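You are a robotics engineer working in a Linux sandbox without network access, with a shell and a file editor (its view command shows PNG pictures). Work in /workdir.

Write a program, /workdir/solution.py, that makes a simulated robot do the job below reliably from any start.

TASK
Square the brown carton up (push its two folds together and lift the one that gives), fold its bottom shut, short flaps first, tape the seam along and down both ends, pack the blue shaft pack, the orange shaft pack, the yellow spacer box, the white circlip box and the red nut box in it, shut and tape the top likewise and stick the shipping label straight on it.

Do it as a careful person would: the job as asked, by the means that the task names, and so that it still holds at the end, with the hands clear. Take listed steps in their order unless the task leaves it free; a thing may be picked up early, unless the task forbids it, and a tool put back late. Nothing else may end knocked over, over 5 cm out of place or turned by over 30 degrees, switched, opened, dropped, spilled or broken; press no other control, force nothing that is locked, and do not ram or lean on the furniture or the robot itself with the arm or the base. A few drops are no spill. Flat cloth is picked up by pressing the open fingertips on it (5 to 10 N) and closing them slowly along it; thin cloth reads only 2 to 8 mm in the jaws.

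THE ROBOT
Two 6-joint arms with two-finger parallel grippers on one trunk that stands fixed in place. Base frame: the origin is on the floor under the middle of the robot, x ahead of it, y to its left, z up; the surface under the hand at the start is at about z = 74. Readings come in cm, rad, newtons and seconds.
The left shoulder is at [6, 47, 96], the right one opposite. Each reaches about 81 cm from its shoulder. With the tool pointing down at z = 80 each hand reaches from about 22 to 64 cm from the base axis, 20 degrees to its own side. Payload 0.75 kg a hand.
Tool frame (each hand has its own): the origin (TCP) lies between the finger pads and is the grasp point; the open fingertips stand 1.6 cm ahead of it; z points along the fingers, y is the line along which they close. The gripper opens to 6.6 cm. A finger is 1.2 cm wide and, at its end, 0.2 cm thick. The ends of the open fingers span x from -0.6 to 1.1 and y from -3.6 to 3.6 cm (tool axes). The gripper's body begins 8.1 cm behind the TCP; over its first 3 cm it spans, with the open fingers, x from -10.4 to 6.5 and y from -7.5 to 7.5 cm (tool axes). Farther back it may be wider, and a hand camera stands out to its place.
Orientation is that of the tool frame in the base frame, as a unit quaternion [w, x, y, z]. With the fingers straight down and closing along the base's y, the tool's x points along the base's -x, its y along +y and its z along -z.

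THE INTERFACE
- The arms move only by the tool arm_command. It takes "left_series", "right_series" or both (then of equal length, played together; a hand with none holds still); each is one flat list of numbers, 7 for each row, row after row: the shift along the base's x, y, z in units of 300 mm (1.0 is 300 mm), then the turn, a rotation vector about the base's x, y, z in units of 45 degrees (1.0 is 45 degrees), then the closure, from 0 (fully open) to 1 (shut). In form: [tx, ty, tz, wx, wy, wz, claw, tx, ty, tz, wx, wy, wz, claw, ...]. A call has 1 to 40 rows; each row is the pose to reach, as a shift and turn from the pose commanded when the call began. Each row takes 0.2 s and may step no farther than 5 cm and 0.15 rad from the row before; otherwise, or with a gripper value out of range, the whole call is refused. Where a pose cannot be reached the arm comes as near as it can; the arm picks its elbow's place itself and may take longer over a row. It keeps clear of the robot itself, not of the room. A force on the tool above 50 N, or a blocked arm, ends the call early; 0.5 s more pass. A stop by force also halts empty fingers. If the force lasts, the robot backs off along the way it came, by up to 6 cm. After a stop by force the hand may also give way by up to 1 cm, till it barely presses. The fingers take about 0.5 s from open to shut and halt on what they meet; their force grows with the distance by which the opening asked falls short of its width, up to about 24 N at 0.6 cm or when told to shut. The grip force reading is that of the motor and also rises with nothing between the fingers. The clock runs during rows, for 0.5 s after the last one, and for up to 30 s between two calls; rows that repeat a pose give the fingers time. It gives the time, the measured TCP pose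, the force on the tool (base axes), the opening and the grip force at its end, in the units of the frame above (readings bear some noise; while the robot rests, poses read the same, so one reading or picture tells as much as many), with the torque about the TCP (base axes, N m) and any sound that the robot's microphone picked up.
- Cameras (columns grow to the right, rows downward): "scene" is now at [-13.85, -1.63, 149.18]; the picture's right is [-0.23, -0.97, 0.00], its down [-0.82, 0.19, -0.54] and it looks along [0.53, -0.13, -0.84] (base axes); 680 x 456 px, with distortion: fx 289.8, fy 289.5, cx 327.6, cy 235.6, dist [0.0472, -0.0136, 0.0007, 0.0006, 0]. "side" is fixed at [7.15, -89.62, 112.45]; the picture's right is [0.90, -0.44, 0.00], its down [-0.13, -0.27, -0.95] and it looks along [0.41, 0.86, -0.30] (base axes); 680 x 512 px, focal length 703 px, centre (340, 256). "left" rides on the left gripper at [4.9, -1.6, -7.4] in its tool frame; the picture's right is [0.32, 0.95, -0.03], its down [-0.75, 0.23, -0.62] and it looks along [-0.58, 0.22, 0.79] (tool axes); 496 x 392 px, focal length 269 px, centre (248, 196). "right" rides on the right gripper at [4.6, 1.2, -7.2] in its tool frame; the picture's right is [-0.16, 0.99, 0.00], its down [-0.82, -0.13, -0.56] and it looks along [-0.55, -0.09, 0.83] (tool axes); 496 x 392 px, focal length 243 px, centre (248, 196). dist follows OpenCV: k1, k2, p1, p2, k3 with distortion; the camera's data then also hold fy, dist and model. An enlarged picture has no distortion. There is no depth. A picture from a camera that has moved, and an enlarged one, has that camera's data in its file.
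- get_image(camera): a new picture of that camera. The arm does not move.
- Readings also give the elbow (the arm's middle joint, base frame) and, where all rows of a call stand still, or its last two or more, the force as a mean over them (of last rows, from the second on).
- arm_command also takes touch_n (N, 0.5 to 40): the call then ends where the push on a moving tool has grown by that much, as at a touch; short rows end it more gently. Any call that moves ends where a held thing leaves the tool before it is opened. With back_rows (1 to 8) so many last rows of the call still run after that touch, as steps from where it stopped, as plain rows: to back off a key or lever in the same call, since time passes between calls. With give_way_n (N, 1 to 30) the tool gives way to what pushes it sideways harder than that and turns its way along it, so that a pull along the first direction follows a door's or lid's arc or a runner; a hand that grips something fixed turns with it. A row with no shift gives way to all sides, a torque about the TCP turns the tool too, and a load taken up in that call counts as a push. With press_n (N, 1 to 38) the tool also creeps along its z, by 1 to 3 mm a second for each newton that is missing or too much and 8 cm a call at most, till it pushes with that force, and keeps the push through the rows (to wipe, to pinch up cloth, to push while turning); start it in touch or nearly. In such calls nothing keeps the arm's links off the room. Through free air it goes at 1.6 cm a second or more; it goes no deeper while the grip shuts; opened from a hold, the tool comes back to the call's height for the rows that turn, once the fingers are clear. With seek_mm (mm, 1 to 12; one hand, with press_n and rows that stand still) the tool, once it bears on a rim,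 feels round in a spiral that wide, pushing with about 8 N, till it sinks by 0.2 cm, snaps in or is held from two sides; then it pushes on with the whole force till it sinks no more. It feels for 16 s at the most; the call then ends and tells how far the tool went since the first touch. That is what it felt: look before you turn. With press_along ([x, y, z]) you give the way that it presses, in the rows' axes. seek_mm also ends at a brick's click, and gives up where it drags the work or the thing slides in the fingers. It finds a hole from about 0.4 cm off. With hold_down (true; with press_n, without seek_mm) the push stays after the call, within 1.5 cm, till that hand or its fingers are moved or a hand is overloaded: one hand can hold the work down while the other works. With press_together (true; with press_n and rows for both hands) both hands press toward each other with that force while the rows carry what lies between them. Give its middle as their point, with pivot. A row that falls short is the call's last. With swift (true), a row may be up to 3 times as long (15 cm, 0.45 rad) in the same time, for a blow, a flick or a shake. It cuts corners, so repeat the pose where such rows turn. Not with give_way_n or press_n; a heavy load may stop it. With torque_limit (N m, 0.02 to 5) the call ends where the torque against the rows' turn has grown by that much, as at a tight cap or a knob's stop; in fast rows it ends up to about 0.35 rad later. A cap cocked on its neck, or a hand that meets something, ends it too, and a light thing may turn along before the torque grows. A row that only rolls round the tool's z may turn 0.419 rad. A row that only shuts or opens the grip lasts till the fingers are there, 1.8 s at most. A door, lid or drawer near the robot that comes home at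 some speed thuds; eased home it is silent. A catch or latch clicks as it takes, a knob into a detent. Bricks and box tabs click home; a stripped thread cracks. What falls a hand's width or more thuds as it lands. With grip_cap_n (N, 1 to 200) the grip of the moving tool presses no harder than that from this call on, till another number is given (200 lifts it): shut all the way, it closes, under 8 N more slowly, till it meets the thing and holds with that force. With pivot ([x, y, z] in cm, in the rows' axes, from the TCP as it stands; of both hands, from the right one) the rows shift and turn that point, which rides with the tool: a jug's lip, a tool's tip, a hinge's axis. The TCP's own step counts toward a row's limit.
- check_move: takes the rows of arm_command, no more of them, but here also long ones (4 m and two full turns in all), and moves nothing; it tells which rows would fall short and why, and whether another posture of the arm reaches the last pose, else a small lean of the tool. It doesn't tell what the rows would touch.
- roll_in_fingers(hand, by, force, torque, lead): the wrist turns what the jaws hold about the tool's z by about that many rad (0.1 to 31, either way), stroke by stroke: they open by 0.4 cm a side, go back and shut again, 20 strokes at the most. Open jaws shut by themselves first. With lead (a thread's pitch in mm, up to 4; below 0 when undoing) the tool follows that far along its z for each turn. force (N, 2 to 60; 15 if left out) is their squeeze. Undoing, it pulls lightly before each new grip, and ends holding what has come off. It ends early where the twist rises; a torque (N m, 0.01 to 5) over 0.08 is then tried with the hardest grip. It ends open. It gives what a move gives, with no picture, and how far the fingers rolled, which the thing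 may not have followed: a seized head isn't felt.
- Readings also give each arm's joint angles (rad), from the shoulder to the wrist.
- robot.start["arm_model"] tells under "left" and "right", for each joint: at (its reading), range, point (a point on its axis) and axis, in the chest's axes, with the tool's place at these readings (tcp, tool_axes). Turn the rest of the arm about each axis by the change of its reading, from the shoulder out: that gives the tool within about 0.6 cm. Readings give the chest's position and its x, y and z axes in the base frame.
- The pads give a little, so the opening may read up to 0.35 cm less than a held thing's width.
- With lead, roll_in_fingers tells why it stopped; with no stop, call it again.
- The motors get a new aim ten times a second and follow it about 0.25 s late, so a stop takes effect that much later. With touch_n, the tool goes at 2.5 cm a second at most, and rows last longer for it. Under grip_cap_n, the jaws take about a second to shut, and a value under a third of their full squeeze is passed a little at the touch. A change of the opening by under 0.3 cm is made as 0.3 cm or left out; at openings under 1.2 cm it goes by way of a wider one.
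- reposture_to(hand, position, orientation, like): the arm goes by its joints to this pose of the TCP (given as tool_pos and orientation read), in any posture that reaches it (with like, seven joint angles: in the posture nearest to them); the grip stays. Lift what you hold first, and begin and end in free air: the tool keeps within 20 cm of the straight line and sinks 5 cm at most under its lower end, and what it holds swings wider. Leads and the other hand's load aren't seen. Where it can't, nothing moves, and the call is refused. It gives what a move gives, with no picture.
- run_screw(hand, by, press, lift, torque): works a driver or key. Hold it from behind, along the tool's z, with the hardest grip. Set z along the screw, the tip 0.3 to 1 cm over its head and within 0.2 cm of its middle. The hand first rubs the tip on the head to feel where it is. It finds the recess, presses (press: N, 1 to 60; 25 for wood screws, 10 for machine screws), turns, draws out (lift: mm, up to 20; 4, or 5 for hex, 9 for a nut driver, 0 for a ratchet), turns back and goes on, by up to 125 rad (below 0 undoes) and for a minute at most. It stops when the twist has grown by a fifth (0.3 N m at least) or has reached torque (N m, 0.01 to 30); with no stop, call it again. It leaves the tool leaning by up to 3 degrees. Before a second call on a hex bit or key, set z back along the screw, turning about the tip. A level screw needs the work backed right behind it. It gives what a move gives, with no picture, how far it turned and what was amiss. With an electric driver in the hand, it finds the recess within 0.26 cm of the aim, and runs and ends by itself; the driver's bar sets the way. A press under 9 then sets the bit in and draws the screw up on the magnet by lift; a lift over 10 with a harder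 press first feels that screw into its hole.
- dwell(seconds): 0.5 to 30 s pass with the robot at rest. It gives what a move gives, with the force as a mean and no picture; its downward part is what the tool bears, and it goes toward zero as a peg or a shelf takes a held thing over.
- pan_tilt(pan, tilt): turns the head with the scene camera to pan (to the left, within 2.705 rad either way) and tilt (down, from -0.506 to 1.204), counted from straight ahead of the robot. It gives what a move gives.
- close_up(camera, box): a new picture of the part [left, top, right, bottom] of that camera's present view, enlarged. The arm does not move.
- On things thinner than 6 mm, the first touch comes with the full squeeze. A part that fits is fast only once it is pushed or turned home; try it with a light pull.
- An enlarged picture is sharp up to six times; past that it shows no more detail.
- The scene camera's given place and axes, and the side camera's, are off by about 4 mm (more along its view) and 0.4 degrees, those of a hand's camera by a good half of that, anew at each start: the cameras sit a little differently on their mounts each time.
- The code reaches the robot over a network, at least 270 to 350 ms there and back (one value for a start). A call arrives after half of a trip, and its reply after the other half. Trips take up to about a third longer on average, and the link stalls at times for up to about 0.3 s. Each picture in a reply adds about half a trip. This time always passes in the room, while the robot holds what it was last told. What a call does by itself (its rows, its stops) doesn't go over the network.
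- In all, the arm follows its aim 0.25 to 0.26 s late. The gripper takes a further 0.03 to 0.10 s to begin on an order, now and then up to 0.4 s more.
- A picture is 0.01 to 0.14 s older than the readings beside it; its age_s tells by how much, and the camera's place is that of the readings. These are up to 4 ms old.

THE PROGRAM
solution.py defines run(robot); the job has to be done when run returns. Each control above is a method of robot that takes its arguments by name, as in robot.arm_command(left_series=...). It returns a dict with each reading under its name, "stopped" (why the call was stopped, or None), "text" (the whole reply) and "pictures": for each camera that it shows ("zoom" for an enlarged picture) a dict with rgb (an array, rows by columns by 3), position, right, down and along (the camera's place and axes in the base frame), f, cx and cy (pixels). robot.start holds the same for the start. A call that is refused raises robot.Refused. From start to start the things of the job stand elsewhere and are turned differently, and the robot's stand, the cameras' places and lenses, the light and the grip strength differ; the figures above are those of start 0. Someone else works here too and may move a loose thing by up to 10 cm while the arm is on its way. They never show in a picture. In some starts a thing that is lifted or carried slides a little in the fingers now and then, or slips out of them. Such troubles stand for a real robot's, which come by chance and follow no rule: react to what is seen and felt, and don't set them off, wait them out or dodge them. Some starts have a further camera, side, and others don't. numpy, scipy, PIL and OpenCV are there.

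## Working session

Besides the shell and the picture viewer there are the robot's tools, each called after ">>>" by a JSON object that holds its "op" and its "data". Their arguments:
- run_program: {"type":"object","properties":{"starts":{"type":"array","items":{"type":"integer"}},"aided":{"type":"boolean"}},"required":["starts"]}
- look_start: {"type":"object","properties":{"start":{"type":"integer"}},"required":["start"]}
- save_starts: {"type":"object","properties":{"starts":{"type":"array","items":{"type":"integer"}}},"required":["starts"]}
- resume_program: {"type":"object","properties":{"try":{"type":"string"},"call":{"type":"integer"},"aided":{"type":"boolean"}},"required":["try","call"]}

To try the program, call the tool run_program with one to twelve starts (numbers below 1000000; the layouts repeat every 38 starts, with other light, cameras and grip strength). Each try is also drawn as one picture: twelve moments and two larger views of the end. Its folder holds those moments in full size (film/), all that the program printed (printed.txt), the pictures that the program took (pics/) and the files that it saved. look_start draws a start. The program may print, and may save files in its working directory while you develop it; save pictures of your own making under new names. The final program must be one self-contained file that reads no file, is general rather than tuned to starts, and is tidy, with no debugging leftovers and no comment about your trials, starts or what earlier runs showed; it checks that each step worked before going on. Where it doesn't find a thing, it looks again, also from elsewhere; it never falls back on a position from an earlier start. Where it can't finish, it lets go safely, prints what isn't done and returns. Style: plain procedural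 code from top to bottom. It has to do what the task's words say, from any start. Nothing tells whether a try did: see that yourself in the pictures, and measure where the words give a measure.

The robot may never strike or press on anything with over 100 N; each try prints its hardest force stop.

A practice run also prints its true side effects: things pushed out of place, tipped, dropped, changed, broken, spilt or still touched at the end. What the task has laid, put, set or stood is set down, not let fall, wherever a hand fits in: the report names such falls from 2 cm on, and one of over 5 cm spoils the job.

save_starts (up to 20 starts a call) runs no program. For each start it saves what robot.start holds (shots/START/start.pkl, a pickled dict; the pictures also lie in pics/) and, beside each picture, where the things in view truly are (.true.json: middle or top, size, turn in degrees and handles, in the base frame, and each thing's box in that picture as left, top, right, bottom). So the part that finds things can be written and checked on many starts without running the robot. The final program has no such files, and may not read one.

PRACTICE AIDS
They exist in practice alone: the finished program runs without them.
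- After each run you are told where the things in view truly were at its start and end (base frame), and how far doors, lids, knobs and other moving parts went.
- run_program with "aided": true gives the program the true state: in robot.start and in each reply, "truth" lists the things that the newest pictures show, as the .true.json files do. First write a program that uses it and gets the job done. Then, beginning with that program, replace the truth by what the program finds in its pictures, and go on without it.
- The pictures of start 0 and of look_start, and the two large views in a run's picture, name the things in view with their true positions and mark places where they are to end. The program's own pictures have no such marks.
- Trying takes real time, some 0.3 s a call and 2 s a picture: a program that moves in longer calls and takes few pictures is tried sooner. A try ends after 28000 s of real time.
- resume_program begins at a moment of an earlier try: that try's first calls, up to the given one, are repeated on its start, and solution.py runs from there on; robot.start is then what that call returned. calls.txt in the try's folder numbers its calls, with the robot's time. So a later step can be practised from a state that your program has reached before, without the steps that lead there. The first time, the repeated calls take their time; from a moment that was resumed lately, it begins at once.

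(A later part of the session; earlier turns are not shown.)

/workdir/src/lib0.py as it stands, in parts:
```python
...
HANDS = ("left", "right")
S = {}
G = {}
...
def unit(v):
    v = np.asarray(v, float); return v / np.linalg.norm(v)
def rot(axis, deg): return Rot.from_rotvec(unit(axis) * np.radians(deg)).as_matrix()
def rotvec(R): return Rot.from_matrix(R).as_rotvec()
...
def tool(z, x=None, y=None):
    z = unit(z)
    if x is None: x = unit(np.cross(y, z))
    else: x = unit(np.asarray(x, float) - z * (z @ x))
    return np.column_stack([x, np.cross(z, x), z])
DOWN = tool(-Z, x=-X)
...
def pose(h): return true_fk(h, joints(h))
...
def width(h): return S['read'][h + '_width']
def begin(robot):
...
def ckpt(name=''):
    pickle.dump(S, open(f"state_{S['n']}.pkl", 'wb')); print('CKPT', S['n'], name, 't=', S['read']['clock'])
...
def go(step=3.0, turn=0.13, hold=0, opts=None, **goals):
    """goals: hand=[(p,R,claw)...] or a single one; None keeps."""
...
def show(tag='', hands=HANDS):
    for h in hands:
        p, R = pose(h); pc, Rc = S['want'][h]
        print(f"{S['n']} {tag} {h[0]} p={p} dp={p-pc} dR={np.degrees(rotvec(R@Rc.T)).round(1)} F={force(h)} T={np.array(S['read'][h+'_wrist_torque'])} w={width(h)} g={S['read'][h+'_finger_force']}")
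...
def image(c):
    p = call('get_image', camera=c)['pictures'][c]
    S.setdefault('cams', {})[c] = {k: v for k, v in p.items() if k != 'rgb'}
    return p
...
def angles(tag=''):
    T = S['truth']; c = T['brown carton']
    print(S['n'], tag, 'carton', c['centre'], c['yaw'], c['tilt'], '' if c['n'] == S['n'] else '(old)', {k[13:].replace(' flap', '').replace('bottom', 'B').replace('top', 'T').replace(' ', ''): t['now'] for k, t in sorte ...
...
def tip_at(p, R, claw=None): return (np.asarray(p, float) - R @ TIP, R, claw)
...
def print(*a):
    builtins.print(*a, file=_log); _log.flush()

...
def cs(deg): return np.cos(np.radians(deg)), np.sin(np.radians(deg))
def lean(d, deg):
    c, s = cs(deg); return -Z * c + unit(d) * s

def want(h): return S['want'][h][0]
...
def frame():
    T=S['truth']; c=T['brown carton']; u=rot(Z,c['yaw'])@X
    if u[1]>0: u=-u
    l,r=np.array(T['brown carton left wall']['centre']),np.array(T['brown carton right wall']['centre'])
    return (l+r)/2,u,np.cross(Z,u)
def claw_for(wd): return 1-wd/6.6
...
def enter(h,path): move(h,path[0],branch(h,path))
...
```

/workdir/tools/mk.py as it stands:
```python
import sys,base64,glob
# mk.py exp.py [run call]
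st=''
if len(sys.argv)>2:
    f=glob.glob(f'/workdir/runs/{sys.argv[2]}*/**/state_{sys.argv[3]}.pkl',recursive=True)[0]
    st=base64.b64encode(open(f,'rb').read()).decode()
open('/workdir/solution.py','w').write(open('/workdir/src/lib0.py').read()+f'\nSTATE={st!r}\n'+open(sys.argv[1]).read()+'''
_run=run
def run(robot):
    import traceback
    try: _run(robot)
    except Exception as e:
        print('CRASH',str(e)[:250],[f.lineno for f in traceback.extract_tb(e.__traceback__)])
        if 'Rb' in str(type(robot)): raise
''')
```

View /workdir/v/lay.png

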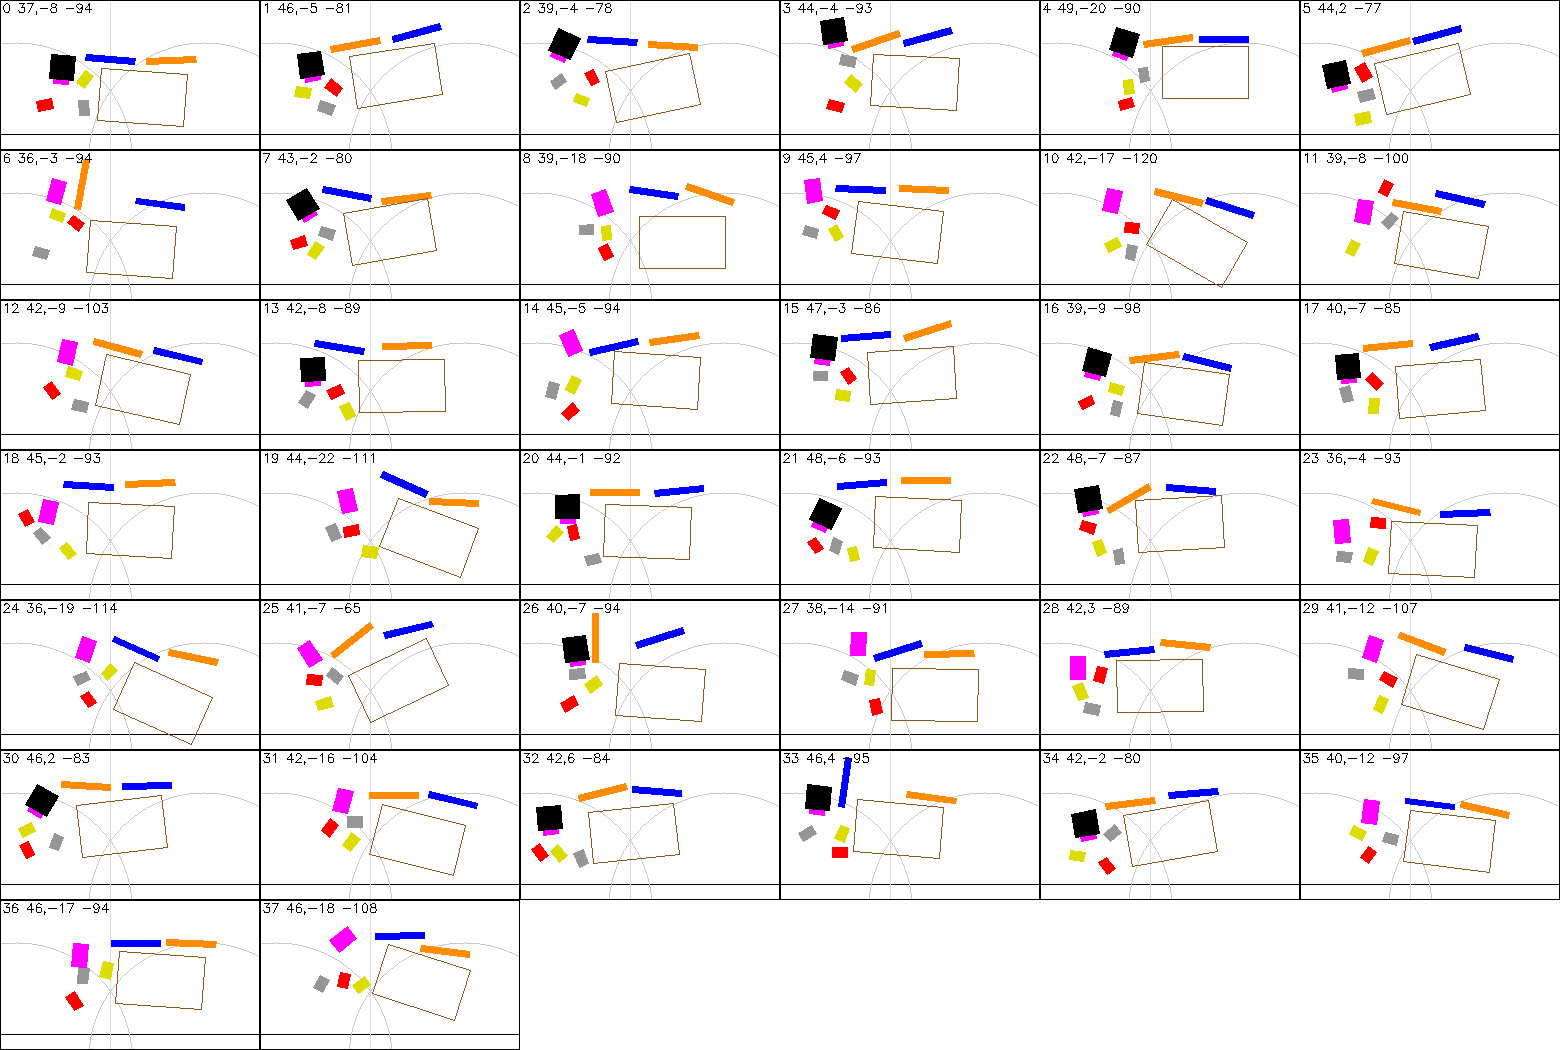

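```bash
cd /workdir && cat > src/steps.py <<'EOF'
SG={'left':1,'right':-1}
def see():
    image('scene'); angles(); return frame()
def turn_one(M1,yaw):
    M,u,w=see()
    def hold(M,u,up,claw):
        w=np.cross(Z,u); return tip_at(M+13.7*u+(9+up)*Z,tool(lean(w,15),x=-w),claw)
    enter('right',[hold(M,u,7,0.2),hold(M,u,0,0.2),hold(M1,rot(Z,yaw)@-Y,0,1)])
    go(right=hold(M,u,0,0.2),step=2); go(right=(None,None,1),hold=3)
    y0=np.degrees(np.arctan2(u[0],-u[1])); M1=np.array([M1[0],M1[1],M[2]])
    go(right=[hold(M+(M1-M)*t,rot(Z,y0+(yaw-y0)*t)@-Y,0.3,1) for t in np.linspace(0,1,7)],step=1.5,turn=0.08); see()
    go(right=(None,None,0.4),hold=2); go(right=(want('right')+7*Z,))
def shut():
    M,u,w=see()
    def push(h,ang,r,out=0,up=0):
        i=SG[h]*u; R=tool(lean(i,50),x=-Z); c,s=cs(ang)
        return tip_at(M-i*13.7+4.7*Z+r*(c*Z+s*i)+0.6*(s*Z-c*i)-out*i+up*Z,R,0.2)
    def fork(h,ro,wd,up,back=0):
        i=SG[h]*u; o=-SG[h]*w; cd,sd=cs(28); z=cd*i-sd*Z; t=sd*i+cd*Z; c,s=cs(ro); n=c*o+s*t
        R=tool(z,x=s*o-c*t)
        return tip_at(M-(13.7+back)*i+3.2*o+(4.9+1.9+up)*Z+4.5*z+n*wd/2,R,claw_for(wd))
    def both(f,l,**kw): go(**{h:[f(h,*x) for x in l] for h in HANDS},**kw)
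    for h in HANDS: enter(h,[push(h,0,13,3),push(h,0,5.5,2),push(h,110,5)]+[fork(h,*x) for x in [(15,6.6,4,6),(15,6.6,-1),(75,6.6,-1),(75,2.5,-1),(75,5,0,8)]])
    both(push,[(0,5.5,2)]); both(push,[(a,5.5) for a in range(0,106,15)]+[(113,5.5)],step=1.2); see()
    both(push,[(80,5.5),(45,5.5),(45,5.5,7)]); M,u,w=see()
    both(fork,[(15,6.6,4,7),(15,6.6,4)]); both(fork,[(15,6.6,-1)],step=1); see()
    both(fork,[(a,6.6,-1) for a in (30,45,60,75)],step=1)
    both(fork,[(75,4,-0.8),(75,2.5,-0.8)],step=0.3,hold=1); show(); see()
    go(left=[fork('left',75,6.6,-0.8)],hold=1); go(left=[fork('left',75,6.6,0.9),fork('left',75,6.6,0.9,8)],step=1.5)
    M2,u2,w2=see()
    def near(tw,tz,wd,uu=-7):
        R=tool(lean(u2,45),y=w2)
        return tip_at(M2+uu*u2+tw*w2+(5.1+tz)*Z+wd/2*R[:,1]-0.6*R[:,0],R,claw_for(wd))
    go(left=(want('left')+12*Z,)); enter('left',[near(-6,10,6.6),near(-3.4,-1,6.6)]); go(left=near(-6,5,6.6))
    go(left=[near(-4.5,3.6,6.6),near(-3.3,2.2,6.6)],step=1); see()
    go(right=[fork('right',75,4.5,-0.8)],hold=1); go(right=[fork('right',75,4.5,0.2),fork('right',75,4.5,0.8,4),fork('right',75,4.5,1.1,7)],step=1)
    go(left=[near(-2.6,0.5,5.2),near(-2,-1.5,4)],step=0.6,hold=2); show('',['left']); see()
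    go(right=(want('right')+10*Z-10*w,))
LAM=33
def take_gun():
    g=S['truth']['red tape gun']; C=np.array(g['centre']); a=rot(Z,g['yaw'])@X; b=np.cross(a,Z)
    R=tool(lean(a,LAM),x=-a); p=tip_at(C-3.4*a+1.8*b-2.1*Z,R)[0]
    enter('right',[(p+12*Z,R,0.2),(p,R)]); go(right=(p,R),step=1.5,hold=1); go(right=(None,None,1.0),hold=3); show('',['right']); image('right')
    p,R=pose('right'); F=np.column_stack([a,b,-Z]); S['gun']=(F.T@(p-(C+14.5*a+5.15*b)),F.T@R); S['gunhome']=(p,R)
    go(right=(p+25*Z,R),step=1.5)
def gun_at(M,u,uu,z,ph):
    w=np.cross(Z,u); c,s=cs(ph); F=np.column_stack([s*u-c*Z,-c*u-s*Z,w])
    return (M+uu*u+z*Z+F@S['gun'][0],F@S['gun'][1])
def gun_rep(tag,M,u):
    w=np.cross(Z,u); image('scene'); g=S['truth']['red tape gun']; C=np.array(g['centre']); d=unit(np.array(g['handles'][0])-C)
    ax=unit(w-d*(w@d)); a=-rot(ax,10.4)@d; r=C+14.5*a+5.15*np.cross(ax,a); p,R=pose('right'); pc,Rc=S['want']['right']; B=np.array([u,w,Z])
    print(S['n'],tag,'roller',B@(r-M),'phi',np.degrees(np.arctan2(a@u,-a[2])).round(1),'side',np.degrees(a@w).round(1),'dp',B@(p-pc),'dR',(B@np.degrees(rotvec(R@Rc.T))).round(1),'w',width('right'),'carton',B@(frame()[0]-M))
EOF
python3 - <<'EOF'
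s=open('/workdir/tools/mk.py').read()
s=s.replace("open('/workdir/src/lib0.py').read()+","open('/workdir/src/lib0.py').read()+open('/workdir/src/steps.py').read()+")
open('/workdir/tools/mk.py','w').write(s)
s=open('/workdir/src/lib0.py').read()
s=s.replace("""    l,r=np.array(T['brown carton left wall']['centre']),np.array(T['brown carton right wall']['centre'])
    return (l+r)/2,u,np.cross(Z,u)""","""    if 'dryframe' in G and 'Rb' in str(type(G['robot'])): return G['dryframe']
    w=np.cross(Z,u); C=np.array(c['centre']); k=max(('left','right','back'),key=lambda k:T[f'brown carton {k} wall']['n']); t=T[f'brown carton {k} wall']; d=np.array(t['centre'])-C
    if k=='back': return C+d/2,u,w
    return C+d-np.sign(d@u)*13.7*u,u,w""")
open('/workdir/src/lib0.py','w').write(s)
EOF
cat > exp/e34.py <<'EOF'
def run(robot):
    begin(robot)
    go(**{h:(None,None,0.5) for h in HANDS},hold=2)
    go(**{h:(want(h)+7*Z,) for h in HANDS}); go(left=([25,25,112],DOWN))
    turn_one([38,-16,87],45); u=rot(Z,45)@-Y; G['dryframe']=(np.array([38,-16,86.9]),u,np.cross(Z,u)); ckpt()
    shut(); ckpt()
    take_gun(); M,u,w=see()
    def gun(*a): return gun_at(M,u,*a)
    enter('right',[gun(20,6,-20),gun(14,0,-25),gun(14,7,-20),gun(-14,6,-10),gun(-15,6,60),gun(-15,0,65)])
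    go(right=gun(17.5,0.5,-25),step=1.5); gun_rep('free',M,u); image('side'); ckpt()
EOF
python3 tools/mk.py exp/e34.py 030 59 && python3 tools/dry.py 20 2>&1| tail -1; grep goj /tmp/dry/log.txt
```

```text
ValueError: attempt to get argmax of an empty sequence
goj right [0.65 0.59 0.83 0.34 2.09 0.77] [ 0.92  0.12  1.5  -0.2   1.37  0.95]
goj left [ 0.83 -0.23  1.62  0.08  1.74  0.83] [ 1.34  0.14  1.63  2.52 -0.72 -2.19]
```

```bash
cd /workdir && ls && wc src/*.py exp/e34.py
```

```text
exp
pics
runs
shots
solution.py
src
start0
tools
v
  249  1990 14592 src/lib0.py
   52   153  3578 src/steps.py
   10    31   545 exp/e34.py
  311  2174 18715 total
```

```bash
cd /workdir && cat src/lib0.py
```

```text
import numpy as np, json, time, pickle, base64
import cv2, re
from scipy.spatial.transform import Rotation as Rot
np.set_printoptions(precision=2, suppress=True, linewidth=200)
HANDS = ("left", "right")
S = {}
G = {}
X, Y, Z = np.eye(3)
def unit(v):
    v = np.asarray(v, float); return v / np.linalg.norm(v)
def rot(axis, deg): return Rot.from_rotvec(unit(axis) * np.radians(deg)).as_matrix()
def rotvec(R): return Rot.from_matrix(R).as_rotvec()
def from_quat(q): return Rot.from_quat([q[1], q[2], q[3], q[0]]).as_matrix()
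def to_quat(R):
    q = Rot.from_matrix(R).as_quat(); return [float(q[3]), float(q[0]), float(q[1]), float(q[2])]
def tool(z, x=None, y=None):
    z = unit(z)
    if x is None: x = unit(np.cross(y, z))
    else: x = unit(np.asarray(x, float) - z * (z @ x))
    return np.column_stack([x, np.cross(z, x), z])
DOWN = tool(-Z, x=-X)
def call(name, **kw):
    r = getattr(G['robot'], name)(**kw)
    S['n'] += 1
    if 'left_tool_pos' in r: S['read'] = {k: v for k, v in r.items() if k not in ('pictures', 'truth')}
    for t in r.get('truth', []) or []: S['truth'][t['name']] = dict(t, n=S['n'])
    return r
def read_pose(h):
    r = S['read']; return np.array(r[h + '_tool_pos'], float), from_quat(r[h + '_orientation'])
def cal(h): return S.get('cal', {}).get(h, np.zeros(11))
def true_fk(h, q):
    c = cal(h); p, R = fk(h, q + c[:6]); B = Rot.from_rotvec([c[9], c[10], 0]).as_matrix()
    return shoulder(h) + B @ (p - shoulder(h)) + c[6:9], B @ R
def pose(h): return true_fk(h, joints(h))
def ik_all(h, p, R):
    c = cal(h); B = Rot.from_rotvec([c[9], c[10], 0]).as_matrix()
    return [(q - c[:6] + np.pi) % (2 * np.pi) - np.pi for q in ik_nominal(h, shoulder(h) + B.T @ (np.asarray(p) - c[6:9] - shoulder(h)), B.T @ R)]
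def set_cal(**c):
    for h, v in c.items():
        q = ik_near(h, *S['want'][h], joints(h)); v = np.array(v, float); v[:6] = np.radians(v[:6]); v[9:] = np.radians(v[9:])
        S.setdefault('cal', {})[h] = v; S['want'][h] = true_fk(h, q)
def force(h): return np.array(S['read'][h + '_wrist_force'])
def width(h): return S['read'][h + '_width']
def begin(robot):
    G['robot'] = robot
    if STATE:
        S.update(pickle.loads(base64.b64decode(STATE)))
        for t in robot.start.get('truth', []) or []: S['truth'][t['name']] = dict(t, n=S['n'])
        return
    r = robot.start
    S.update(n=0, truth={}, model=r['arm_model'], chest=np.array(r['chest position']))
    S['read'] = {k: v for k, v in r.items() if k not in ('pictures', 'truth')}
    for t in r.get('truth', []) or []: S['truth'][t['name']] = dict(t, n=0)
    S['cmd'] = {h: read_pose(h) for h in HANDS}
    S['claw'] = {h: 0.0 for h in HANDS}; S['way'] = {h: np.zeros(6) for h in HANDS}; S['trim'] = {h: np.zeros(6) for h in HANDS}
    for h in HANDS:
        p = pose(h)[0] + Z; call('reposture_to', hand=h, position=list(p), orientation=to_quat(DOWN)); S['cmd'][h] = (p, DOWN)
    S['want'] = dict(S['cmd'])
def ckpt(name=''):
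    pickle.dump(S, open(f"state_{S['n']}.pkl", 'wb')); print('CKPT', S['n'], name, 't=', S['read']['clock'])
def interp(a, b, t):
    return a[0] + (b[0] - a[0]) * t, Rot.from_rotvec(rotvec(b[1] @ a[1].T) * t).as_matrix() @ a[1]
def lag(h, q, way):
    out = np.sin(q[1] + KINK)
    up = np.array([3.5, 31 + 15 * out, 15, 5, 6, 4]); down = np.array([-3.5, 1, -4, -5, -4, -6])
    return ((up + down) / 2 + way * (down - up) / 2) / 1000 + S['trim'][h]
def play(paths, **kw):
    n = len(next(iter(paths.values())))
    rows = {}
    for h, path in paths.items():
        q = ik_near(h, *S['want'][h], joints(h)); way = S['way'][h]
        rows[h] = [(*S['cmd'][h], S['claw'][h], S['want'][h], way)]
        for k, (p, R, c) in enumerate(path):
            q1 = ik_near(h, p, R, q)
            if q1 is None or margin(q1) < 0.02: raise RuntimeError(f'unreachable {h} row {k}/{n} {p} {q1} from {q}')
            way = np.clip(way + (q1 - q) / 0.003, -1, 1); q = q1
            rows[h].append((*fk(h, q - lag(h, q, way)), c, (p, R), way))
    full = {h: [] for h in paths}
    for k in range(n):
        m = max(int(max(np.linalg.norm(r[k + 1][0] - r[k][0]) / 4.9, np.linalg.norm(rotvec(r[k + 1][1] @ r[k][1].T)) / 0.145)) + 1 for r in rows.values())
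        for h, r in rows.items(): full[h] += [(*interp(r[k], r[k + 1], i / m), *r[k + 1][2:]) for i in range(1, m + 1)]
    n = len(next(iter(full.values()))); i = 0
    while i < n:
        m = 40
        for h, path in full.items():
            far = [k for k, row in enumerate(path[i:i + 40]) if np.linalg.norm(rotvec(row[1] @ S['cmd'][h][1].T)) > 2.9]
            m = min([m] + far)
        args = {h + '_series': [float(v) for p, R, c, *_ in path[i:i + m] for v in (*((p - S['cmd'][h][0]) / 30), *(rotvec(R @ S['cmd'][h][1].T) / (np.pi / 4)), c)] for h, path in full.items()}
        r = call('arm_command', **args, **kw)
        extra = [l for l in r['text'].split('\n') if not l.startswith(('clock', 'left_', 'right_', 'chest', 'head', 'left joints', 'right joints', 'stops so far'))]
        if extra or r['stopped']: print('  !', S['n'], extra)
        for h, path in full.items():
            p, R, S['claw'][h], S['want'][h], S['way'][h] = path[i:i + m][-1]
            if r['stopped']:
                k = int((re.findall(r'in row (\d+)', r['stopped']) or [1])[0]) - 1; seg = [S['cmd'][h]] + path[i:i + m]; a, b = seg[k], seg[k + 1]; d = b[0] - a[0]
                t = (read_pose(h)[0] - a[0]) @ d / (d @ d) if d @ d > 1e-6 else 0
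                p, R = (a[0] + d * t, interp(a, b, np.clip(t, 0, 1))[1]) if "row's line" in r['stopped'] else read_pose(h)
                S['claw'][h], S['want'][h], S['way'][h] = b[2], (pose(h)[0], b[3][1]), b[4]
            S['cmd'][h] = (p, R)
            qc = ik_near(h, *S['cmd'][h], joints(h))
            if qc is not None: builtins.print(json.dumps([S['n'], h, list(qc), list(joints(h)), list(force(h)) + S['read'][h + '_wrist_torque'], bool(r['stopped'] or kw), list(S['way'][h])]), file=_jl, flush=True)
        if r['stopped'] and 'its limit' in r['stopped']: raise RuntimeError(r['stopped'])
        if 'out of reach' in r['text']: raise RuntimeError(r['text'][-300:])
        if r['stopped']: return r
        i += m
    return r
def go(step=3.0, turn=0.13, hold=0, opts=None, **goals):
    """goals: hand=[(p,R,claw)...] or a single one; None keeps."""
    goals = {h: g if isinstance(g, list) else [g] for h, g in goals.items()}
    cur = {h: (*S['want'][h], S['claw'][h]) for h in goals}
    paths = {h: [] for h in goals}
    for k in range(max(len(g) for g in goals.values())):
        nxt = {}
        for h, g in goals.items():
            w = (list(g[min(k, len(g) - 1)]) + [None, None])[:3]
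            nxt[h] = tuple(cur[h][j] if w[j] is None else (np.asarray(w[j], float) if j < 2 else w[j]) for j in range(3))
        n = max(1, *[int(np.ceil(max(np.linalg.norm(nxt[h][0] - cur[h][0]) / step, np.linalg.norm(rotvec(nxt[h][1] @ cur[h][1].T)) / turn))) for h in goals])
        for h in goals:
            paths[h] += [(*interp(cur[h], nxt[h], i / n), cur[h][2] + (nxt[h][2] - cur[h][2]) * i / n) for i in range(1, n + 1)]
        cur = nxt
    for h in goals: paths[h] += [paths[h][-1]] * hold
    return play(paths, **(opts or {}))
def show(tag='', hands=HANDS):
    for h in hands:
        p, R = pose(h); pc, Rc = S['want'][h]
        print(f"{S['n']} {tag} {h[0]} p={p} dp={p-pc} dR={np.degrees(rotvec(R@Rc.T)).round(1)} F={force(h)} T={np.array(S['read'][h+'_wrist_torque'])} w={width(h)} g={S['read'][h+'_finger_force']}")
def project(cam, p):
    d = np.asarray(p, float) - cam['position']
    x, y = (d @ cam['right']) / (d @ cam['along']), (d @ cam['down']) / (d @ cam['along'])
    if 'dist' in cam:
        k1, k2, p1, p2, k3 = cam['dist']; r2 = x * x + y * y; k = 1 + k1 * r2 + k2 * r2 ** 2 + k3 * r2 ** 3
        x, y = x * k + 2 * p1 * x * y + p2 * (r2 + 2 * x * x), y * k + p1 * (r2 + 2 * y * y) + 2 * p2 * x * y
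    return np.stack([cam['cx'] + cam['f'] * x, cam['cy'] + cam.get('fy', cam['f']) * y], -1)
def image(c):
    p = call('get_image', camera=c)['pictures'][c]
    S.setdefault('cams', {})[c] = {k: v for k, v in p.items() if k != 'rgb'}
    return p
def zoom(c, p, half):
    if c not in S.get('cams', {}): image(c)
    cam = S['cams'][c]; u, v = project(cam, p); r = half * cam['f'] / ((np.asarray(p) - cam['position']) @ cam['along'])
    W, H = {'scene': (680, 456), 'side': (680, 512)}.get(c, (496, 392))
    box = [int(max(0, u - r)), int(max(0, v - r * H / W)), int(min(W, u + r)), int(min(H, v + r * H / W))]
    return call('close_up', camera=c, box=box)['pictures']['zoom']
def angles(tag=''):
    T = S['truth']; c = T['brown carton']
    print(S['n'], tag, 'carton', c['centre'], c['yaw'], c['tilt'], '' if c['n'] == S['n'] else '(old)', {k[13:].replace(' flap', '').replace('bottom', 'B').replace('top', 'T').replace(' ', ''): t['now'] for k, t in sorted(T.items()) if 'now' in t and t['n'] == S['n']})
TIP = np.array([0.25, 0, 1.6])
def tip_at(p, R, claw=None): return (np.asarray(p, float) - R @ TIP, R, claw)
def tip(h):
    p, R = pose(h); return p + R @ TIP
import builtins, atexit
_log = open('log.txt', 'w'); _jl = open('joints.txt', 'w')
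def print(*a):
    builtins.print(*a, file=_log); _log.flush()

def kin(h):
    m = S['model'][h]; k = [0, 1, 3, 4, 5, 6]
    return (np.array(m['at'])[k], np.array(m['range'])[k], np.array(m['point'])[k] + S['chest'], np.array(m['axis'])[k], np.array(m['tcp']) + S['chest'], np.array(m['tool_axes']).T)
def joints(h): return np.array(S['read'][h + '_joint angles'])[[0, 1, 3, 4, 5, 6]]
def thing(n):
    t = S['truth'][n]; print(S['n'], n, {k: v for k, v in t.items() if k not in ('name', 'size')})

SIDE = {'left': -1.0, 'right': 1.0}
UPPER, FORE, WRIST, KINK = 30.59, 30.0, 19.97, 0.196
LIMITS = np.array([[-3.054, 3.054], [-1.815, 1.221], [0.035, 3.106], [-3.054, 3.054], [-1.832, 2.199], [-3.054, 3.054]])
def shoulder(h): return np.array([6.0, -47.0 * SIDE[h], 96.0])
def rz(a): return np.array([[np.cos(a), -np.sin(a), 0], [np.sin(a), np.cos(a), 0], [0, 0, 1]])
def ry(a): return np.array([[np.cos(a), 0, np.sin(a)], [0, 1, 0], [-np.sin(a), 0, np.cos(a)]])
def fk(h, q, links=False):
    s = SIDE[h]; A = rz(s * q[0]); B = A @ ry(q[1] + q[2])
    elbow = shoulder(h) + (A @ ry(q[1] + KINK))[:, 2] * UPPER
    wrist = elbow + B[:, 2] * FORE
    R = B @ rz(s * q[3]) @ ry(q[4]) @ rz(s * q[5])
    if links: return elbow, wrist, wrist + R[:, 2] * WRIST, R
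    return wrist + R[:, 2] * WRIST, R
def ik_nominal(h, p, R):
    s = SIDE[h]; d = np.asarray(p) - R[:, 2] * WRIST - shoulder(h); L = np.linalg.norm(d)
    if L > UPPER + FORE - 0.05: return []
    az = np.arctan2(d[1], d[0]); lean = np.arctan2(np.hypot(d[0], d[1]), d[2])
    a = np.arccos((UPPER ** 2 + L * L - FORE ** 2) / (2 * UPPER * L)); b = np.arccos((FORE ** 2 + L * L - UPPER ** 2) / (2 * FORE * L))
    q2 = lean - a - KINK; q3 = lean + b - q2
    M = (rz(az) @ ry(q2 + q3)).T @ R
    return [np.array([s * az, q2, q3, s * np.arctan2(f * M[1, 2], f * M[0, 2]), f * np.arccos(np.clip(M[2, 2], -1, 1)), s * np.arctan2(f * M[2, 1], -f * M[2, 0])]) for f in (1, -1)]
def margin(q): return min((q - LIMITS[:, 0]).min(), (LIMITS[:, 1] - q).min())
def ik_near(h, p, R, q0):
    sols = [q0 + (q - q0 + np.pi) % (2 * np.pi) - np.pi for q in ik_all(h, p, R)]
    return min(sols, key=lambda q: np.abs(q - q0).sum()) if sols else None
def goj(h, p, R, claw=None, flip=0, via=(), **kw):
    q0 = ik_near(h, *S['want'][h], joints(h)); q1 = ik_all(h, p, R)[flip]; print('goj', h, q0, q1)
    n = int(np.abs(q1 - q0).max() / 0.02) + 2
    way = []; last = S['want'][h]
    for i in range(1, n + 1):
        c = true_fk(h, q0 + (q1 - q0) * i / n)
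        if i == n or np.linalg.norm(c[0] - last[0]) > 2 or np.linalg.norm(rotvec(c[1] @ last[1].T)) > 0.09: way.append((*c, claw)); last = c
    return go(**{h: way}, step=4, turn=0.145, **kw)
def fine(h, p, n=2):
    for i in range(n):
        go(**{h: (S['want'][h][0] + (np.asarray(p) - pose(h)[0]),)}, hold=1)

def cs(deg): return np.cos(np.radians(deg)), np.sin(np.radians(deg))
def lean(d, deg):
    c, s = cs(deg); return -Z * c + unit(d) * s

def want(h): return S['want'][h][0]
def wall():
    image('scene'); angles()
    T=S['truth']
    for k in ('back','left','right'):
        t=T.get(f'brown carton {k} wall')
        if t and t['n']==S['n']: return 180-t['now'] if k=='back' else t['now']
    return 0
def gap(tag):
    u,C=S['u'],S['C']; l,r=tip('left')-C,tip('right')-C
    print(tag,'L',round(l@u,2),round(l[2],2),'R',round(r@u,2),round(r[2],2),'dist',np.linalg.norm(l-r).round(2),'defl',((pose('left')[0]-want('left'))@u).round(2),((pose('right')[0]-want('right'))@u).round(2),'F',(force('left')@u).round(1),force('left')[2],(force('right')@u).round(1),force('right')[2])

def best(h,p,R):
    q0=joints(h); s=ik_all(h,p,R)
    return max(range(2),key=lambda i: min(margin(s[i]),0.3)*10-abs(s[i][3])-abs(s[i][5])*0.5)
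def move(h,g,flip=None):
    goj(h,*g,flip=best(h,g[0],g[1]) if flip is None else flip)
def cal20(): set_cal(left=[1.32,0.2,0.19,-4.29,0.58,1.42,0.26,-0.39,0.11,0.22,-0.23],right=[0.08,0.33,0.33,-0.54,-0.22,-0.5,0.02,0.09,0.23,0.31,-0.24])
def frame():
    T=S['truth']; c=T['brown carton']; u=rot(Z,c['yaw'])@X
    if u[1]>0: u=-u
    if 'dryframe' in G and 'Rb' in str(type(G['robot'])): return G['dryframe']
    w=np.cross(Z,u); C=np.array(c['centre']); k=max(('left','right','back'),key=lambda k:T[f'brown carton {k} wall']['n']); t=T[f'brown carton {k} wall']; d=np.array(t['centre'])-C
    if k=='back': return C+d/2,u,w
    return C+d-np.sign(d@u)*13.7*u,u,w
def claw_for(wd): return 1-wd/6.6
def branch(h,path):
    sc=[]
    for q in ik_all(h,*path[0][:2]):
        m=margin(q); cost=np.abs(q-joints(h)).sum()
        for a,b in zip(path,path[1:]):
            for t in np.linspace(0.1,1,10):
                q1=ik_near(h,*interp(a,b,t),q)
                if q1 is None: raise RuntimeError(f'far {h} {a[0]} {b[0]}')
                q=q1; m=min(m,margin(q))
        sc.append(min(m,0.3)*100-cost)
    return int(np.argmax(sc))
def enter(h,path): move(h,path[0],branch(h,path))
CAM={'left':(np.array([4.9,-1.6,-7.4]),unit([-0.58,0.22,0.79])),'right':(np.array([4.6,1.2,-7.2]),unit([-0.55,-0.09,0.83]))}
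def peek(h,eye,target):
    d=unit(np.asarray(target)-eye); up=unit(Z-d*d[2]); c,s=cs(25); R=tool(c*d-s*up,x=-up)
    return (np.asarray(eye)-R@CAM[h][0],R,0)
def gun_now():
    g=S['truth']['red tape gun']; C=np.array(g['centre']); d=unit(np.array(g['handles'][0])-C); ax=pose('right')[1][:,2]
    ax=unit(ax-d*(ax@d)); a=-rot(ax,10.4)@d; b=np.cross(ax,a)
    return C+14.5*a+5.15*b,a,b
```

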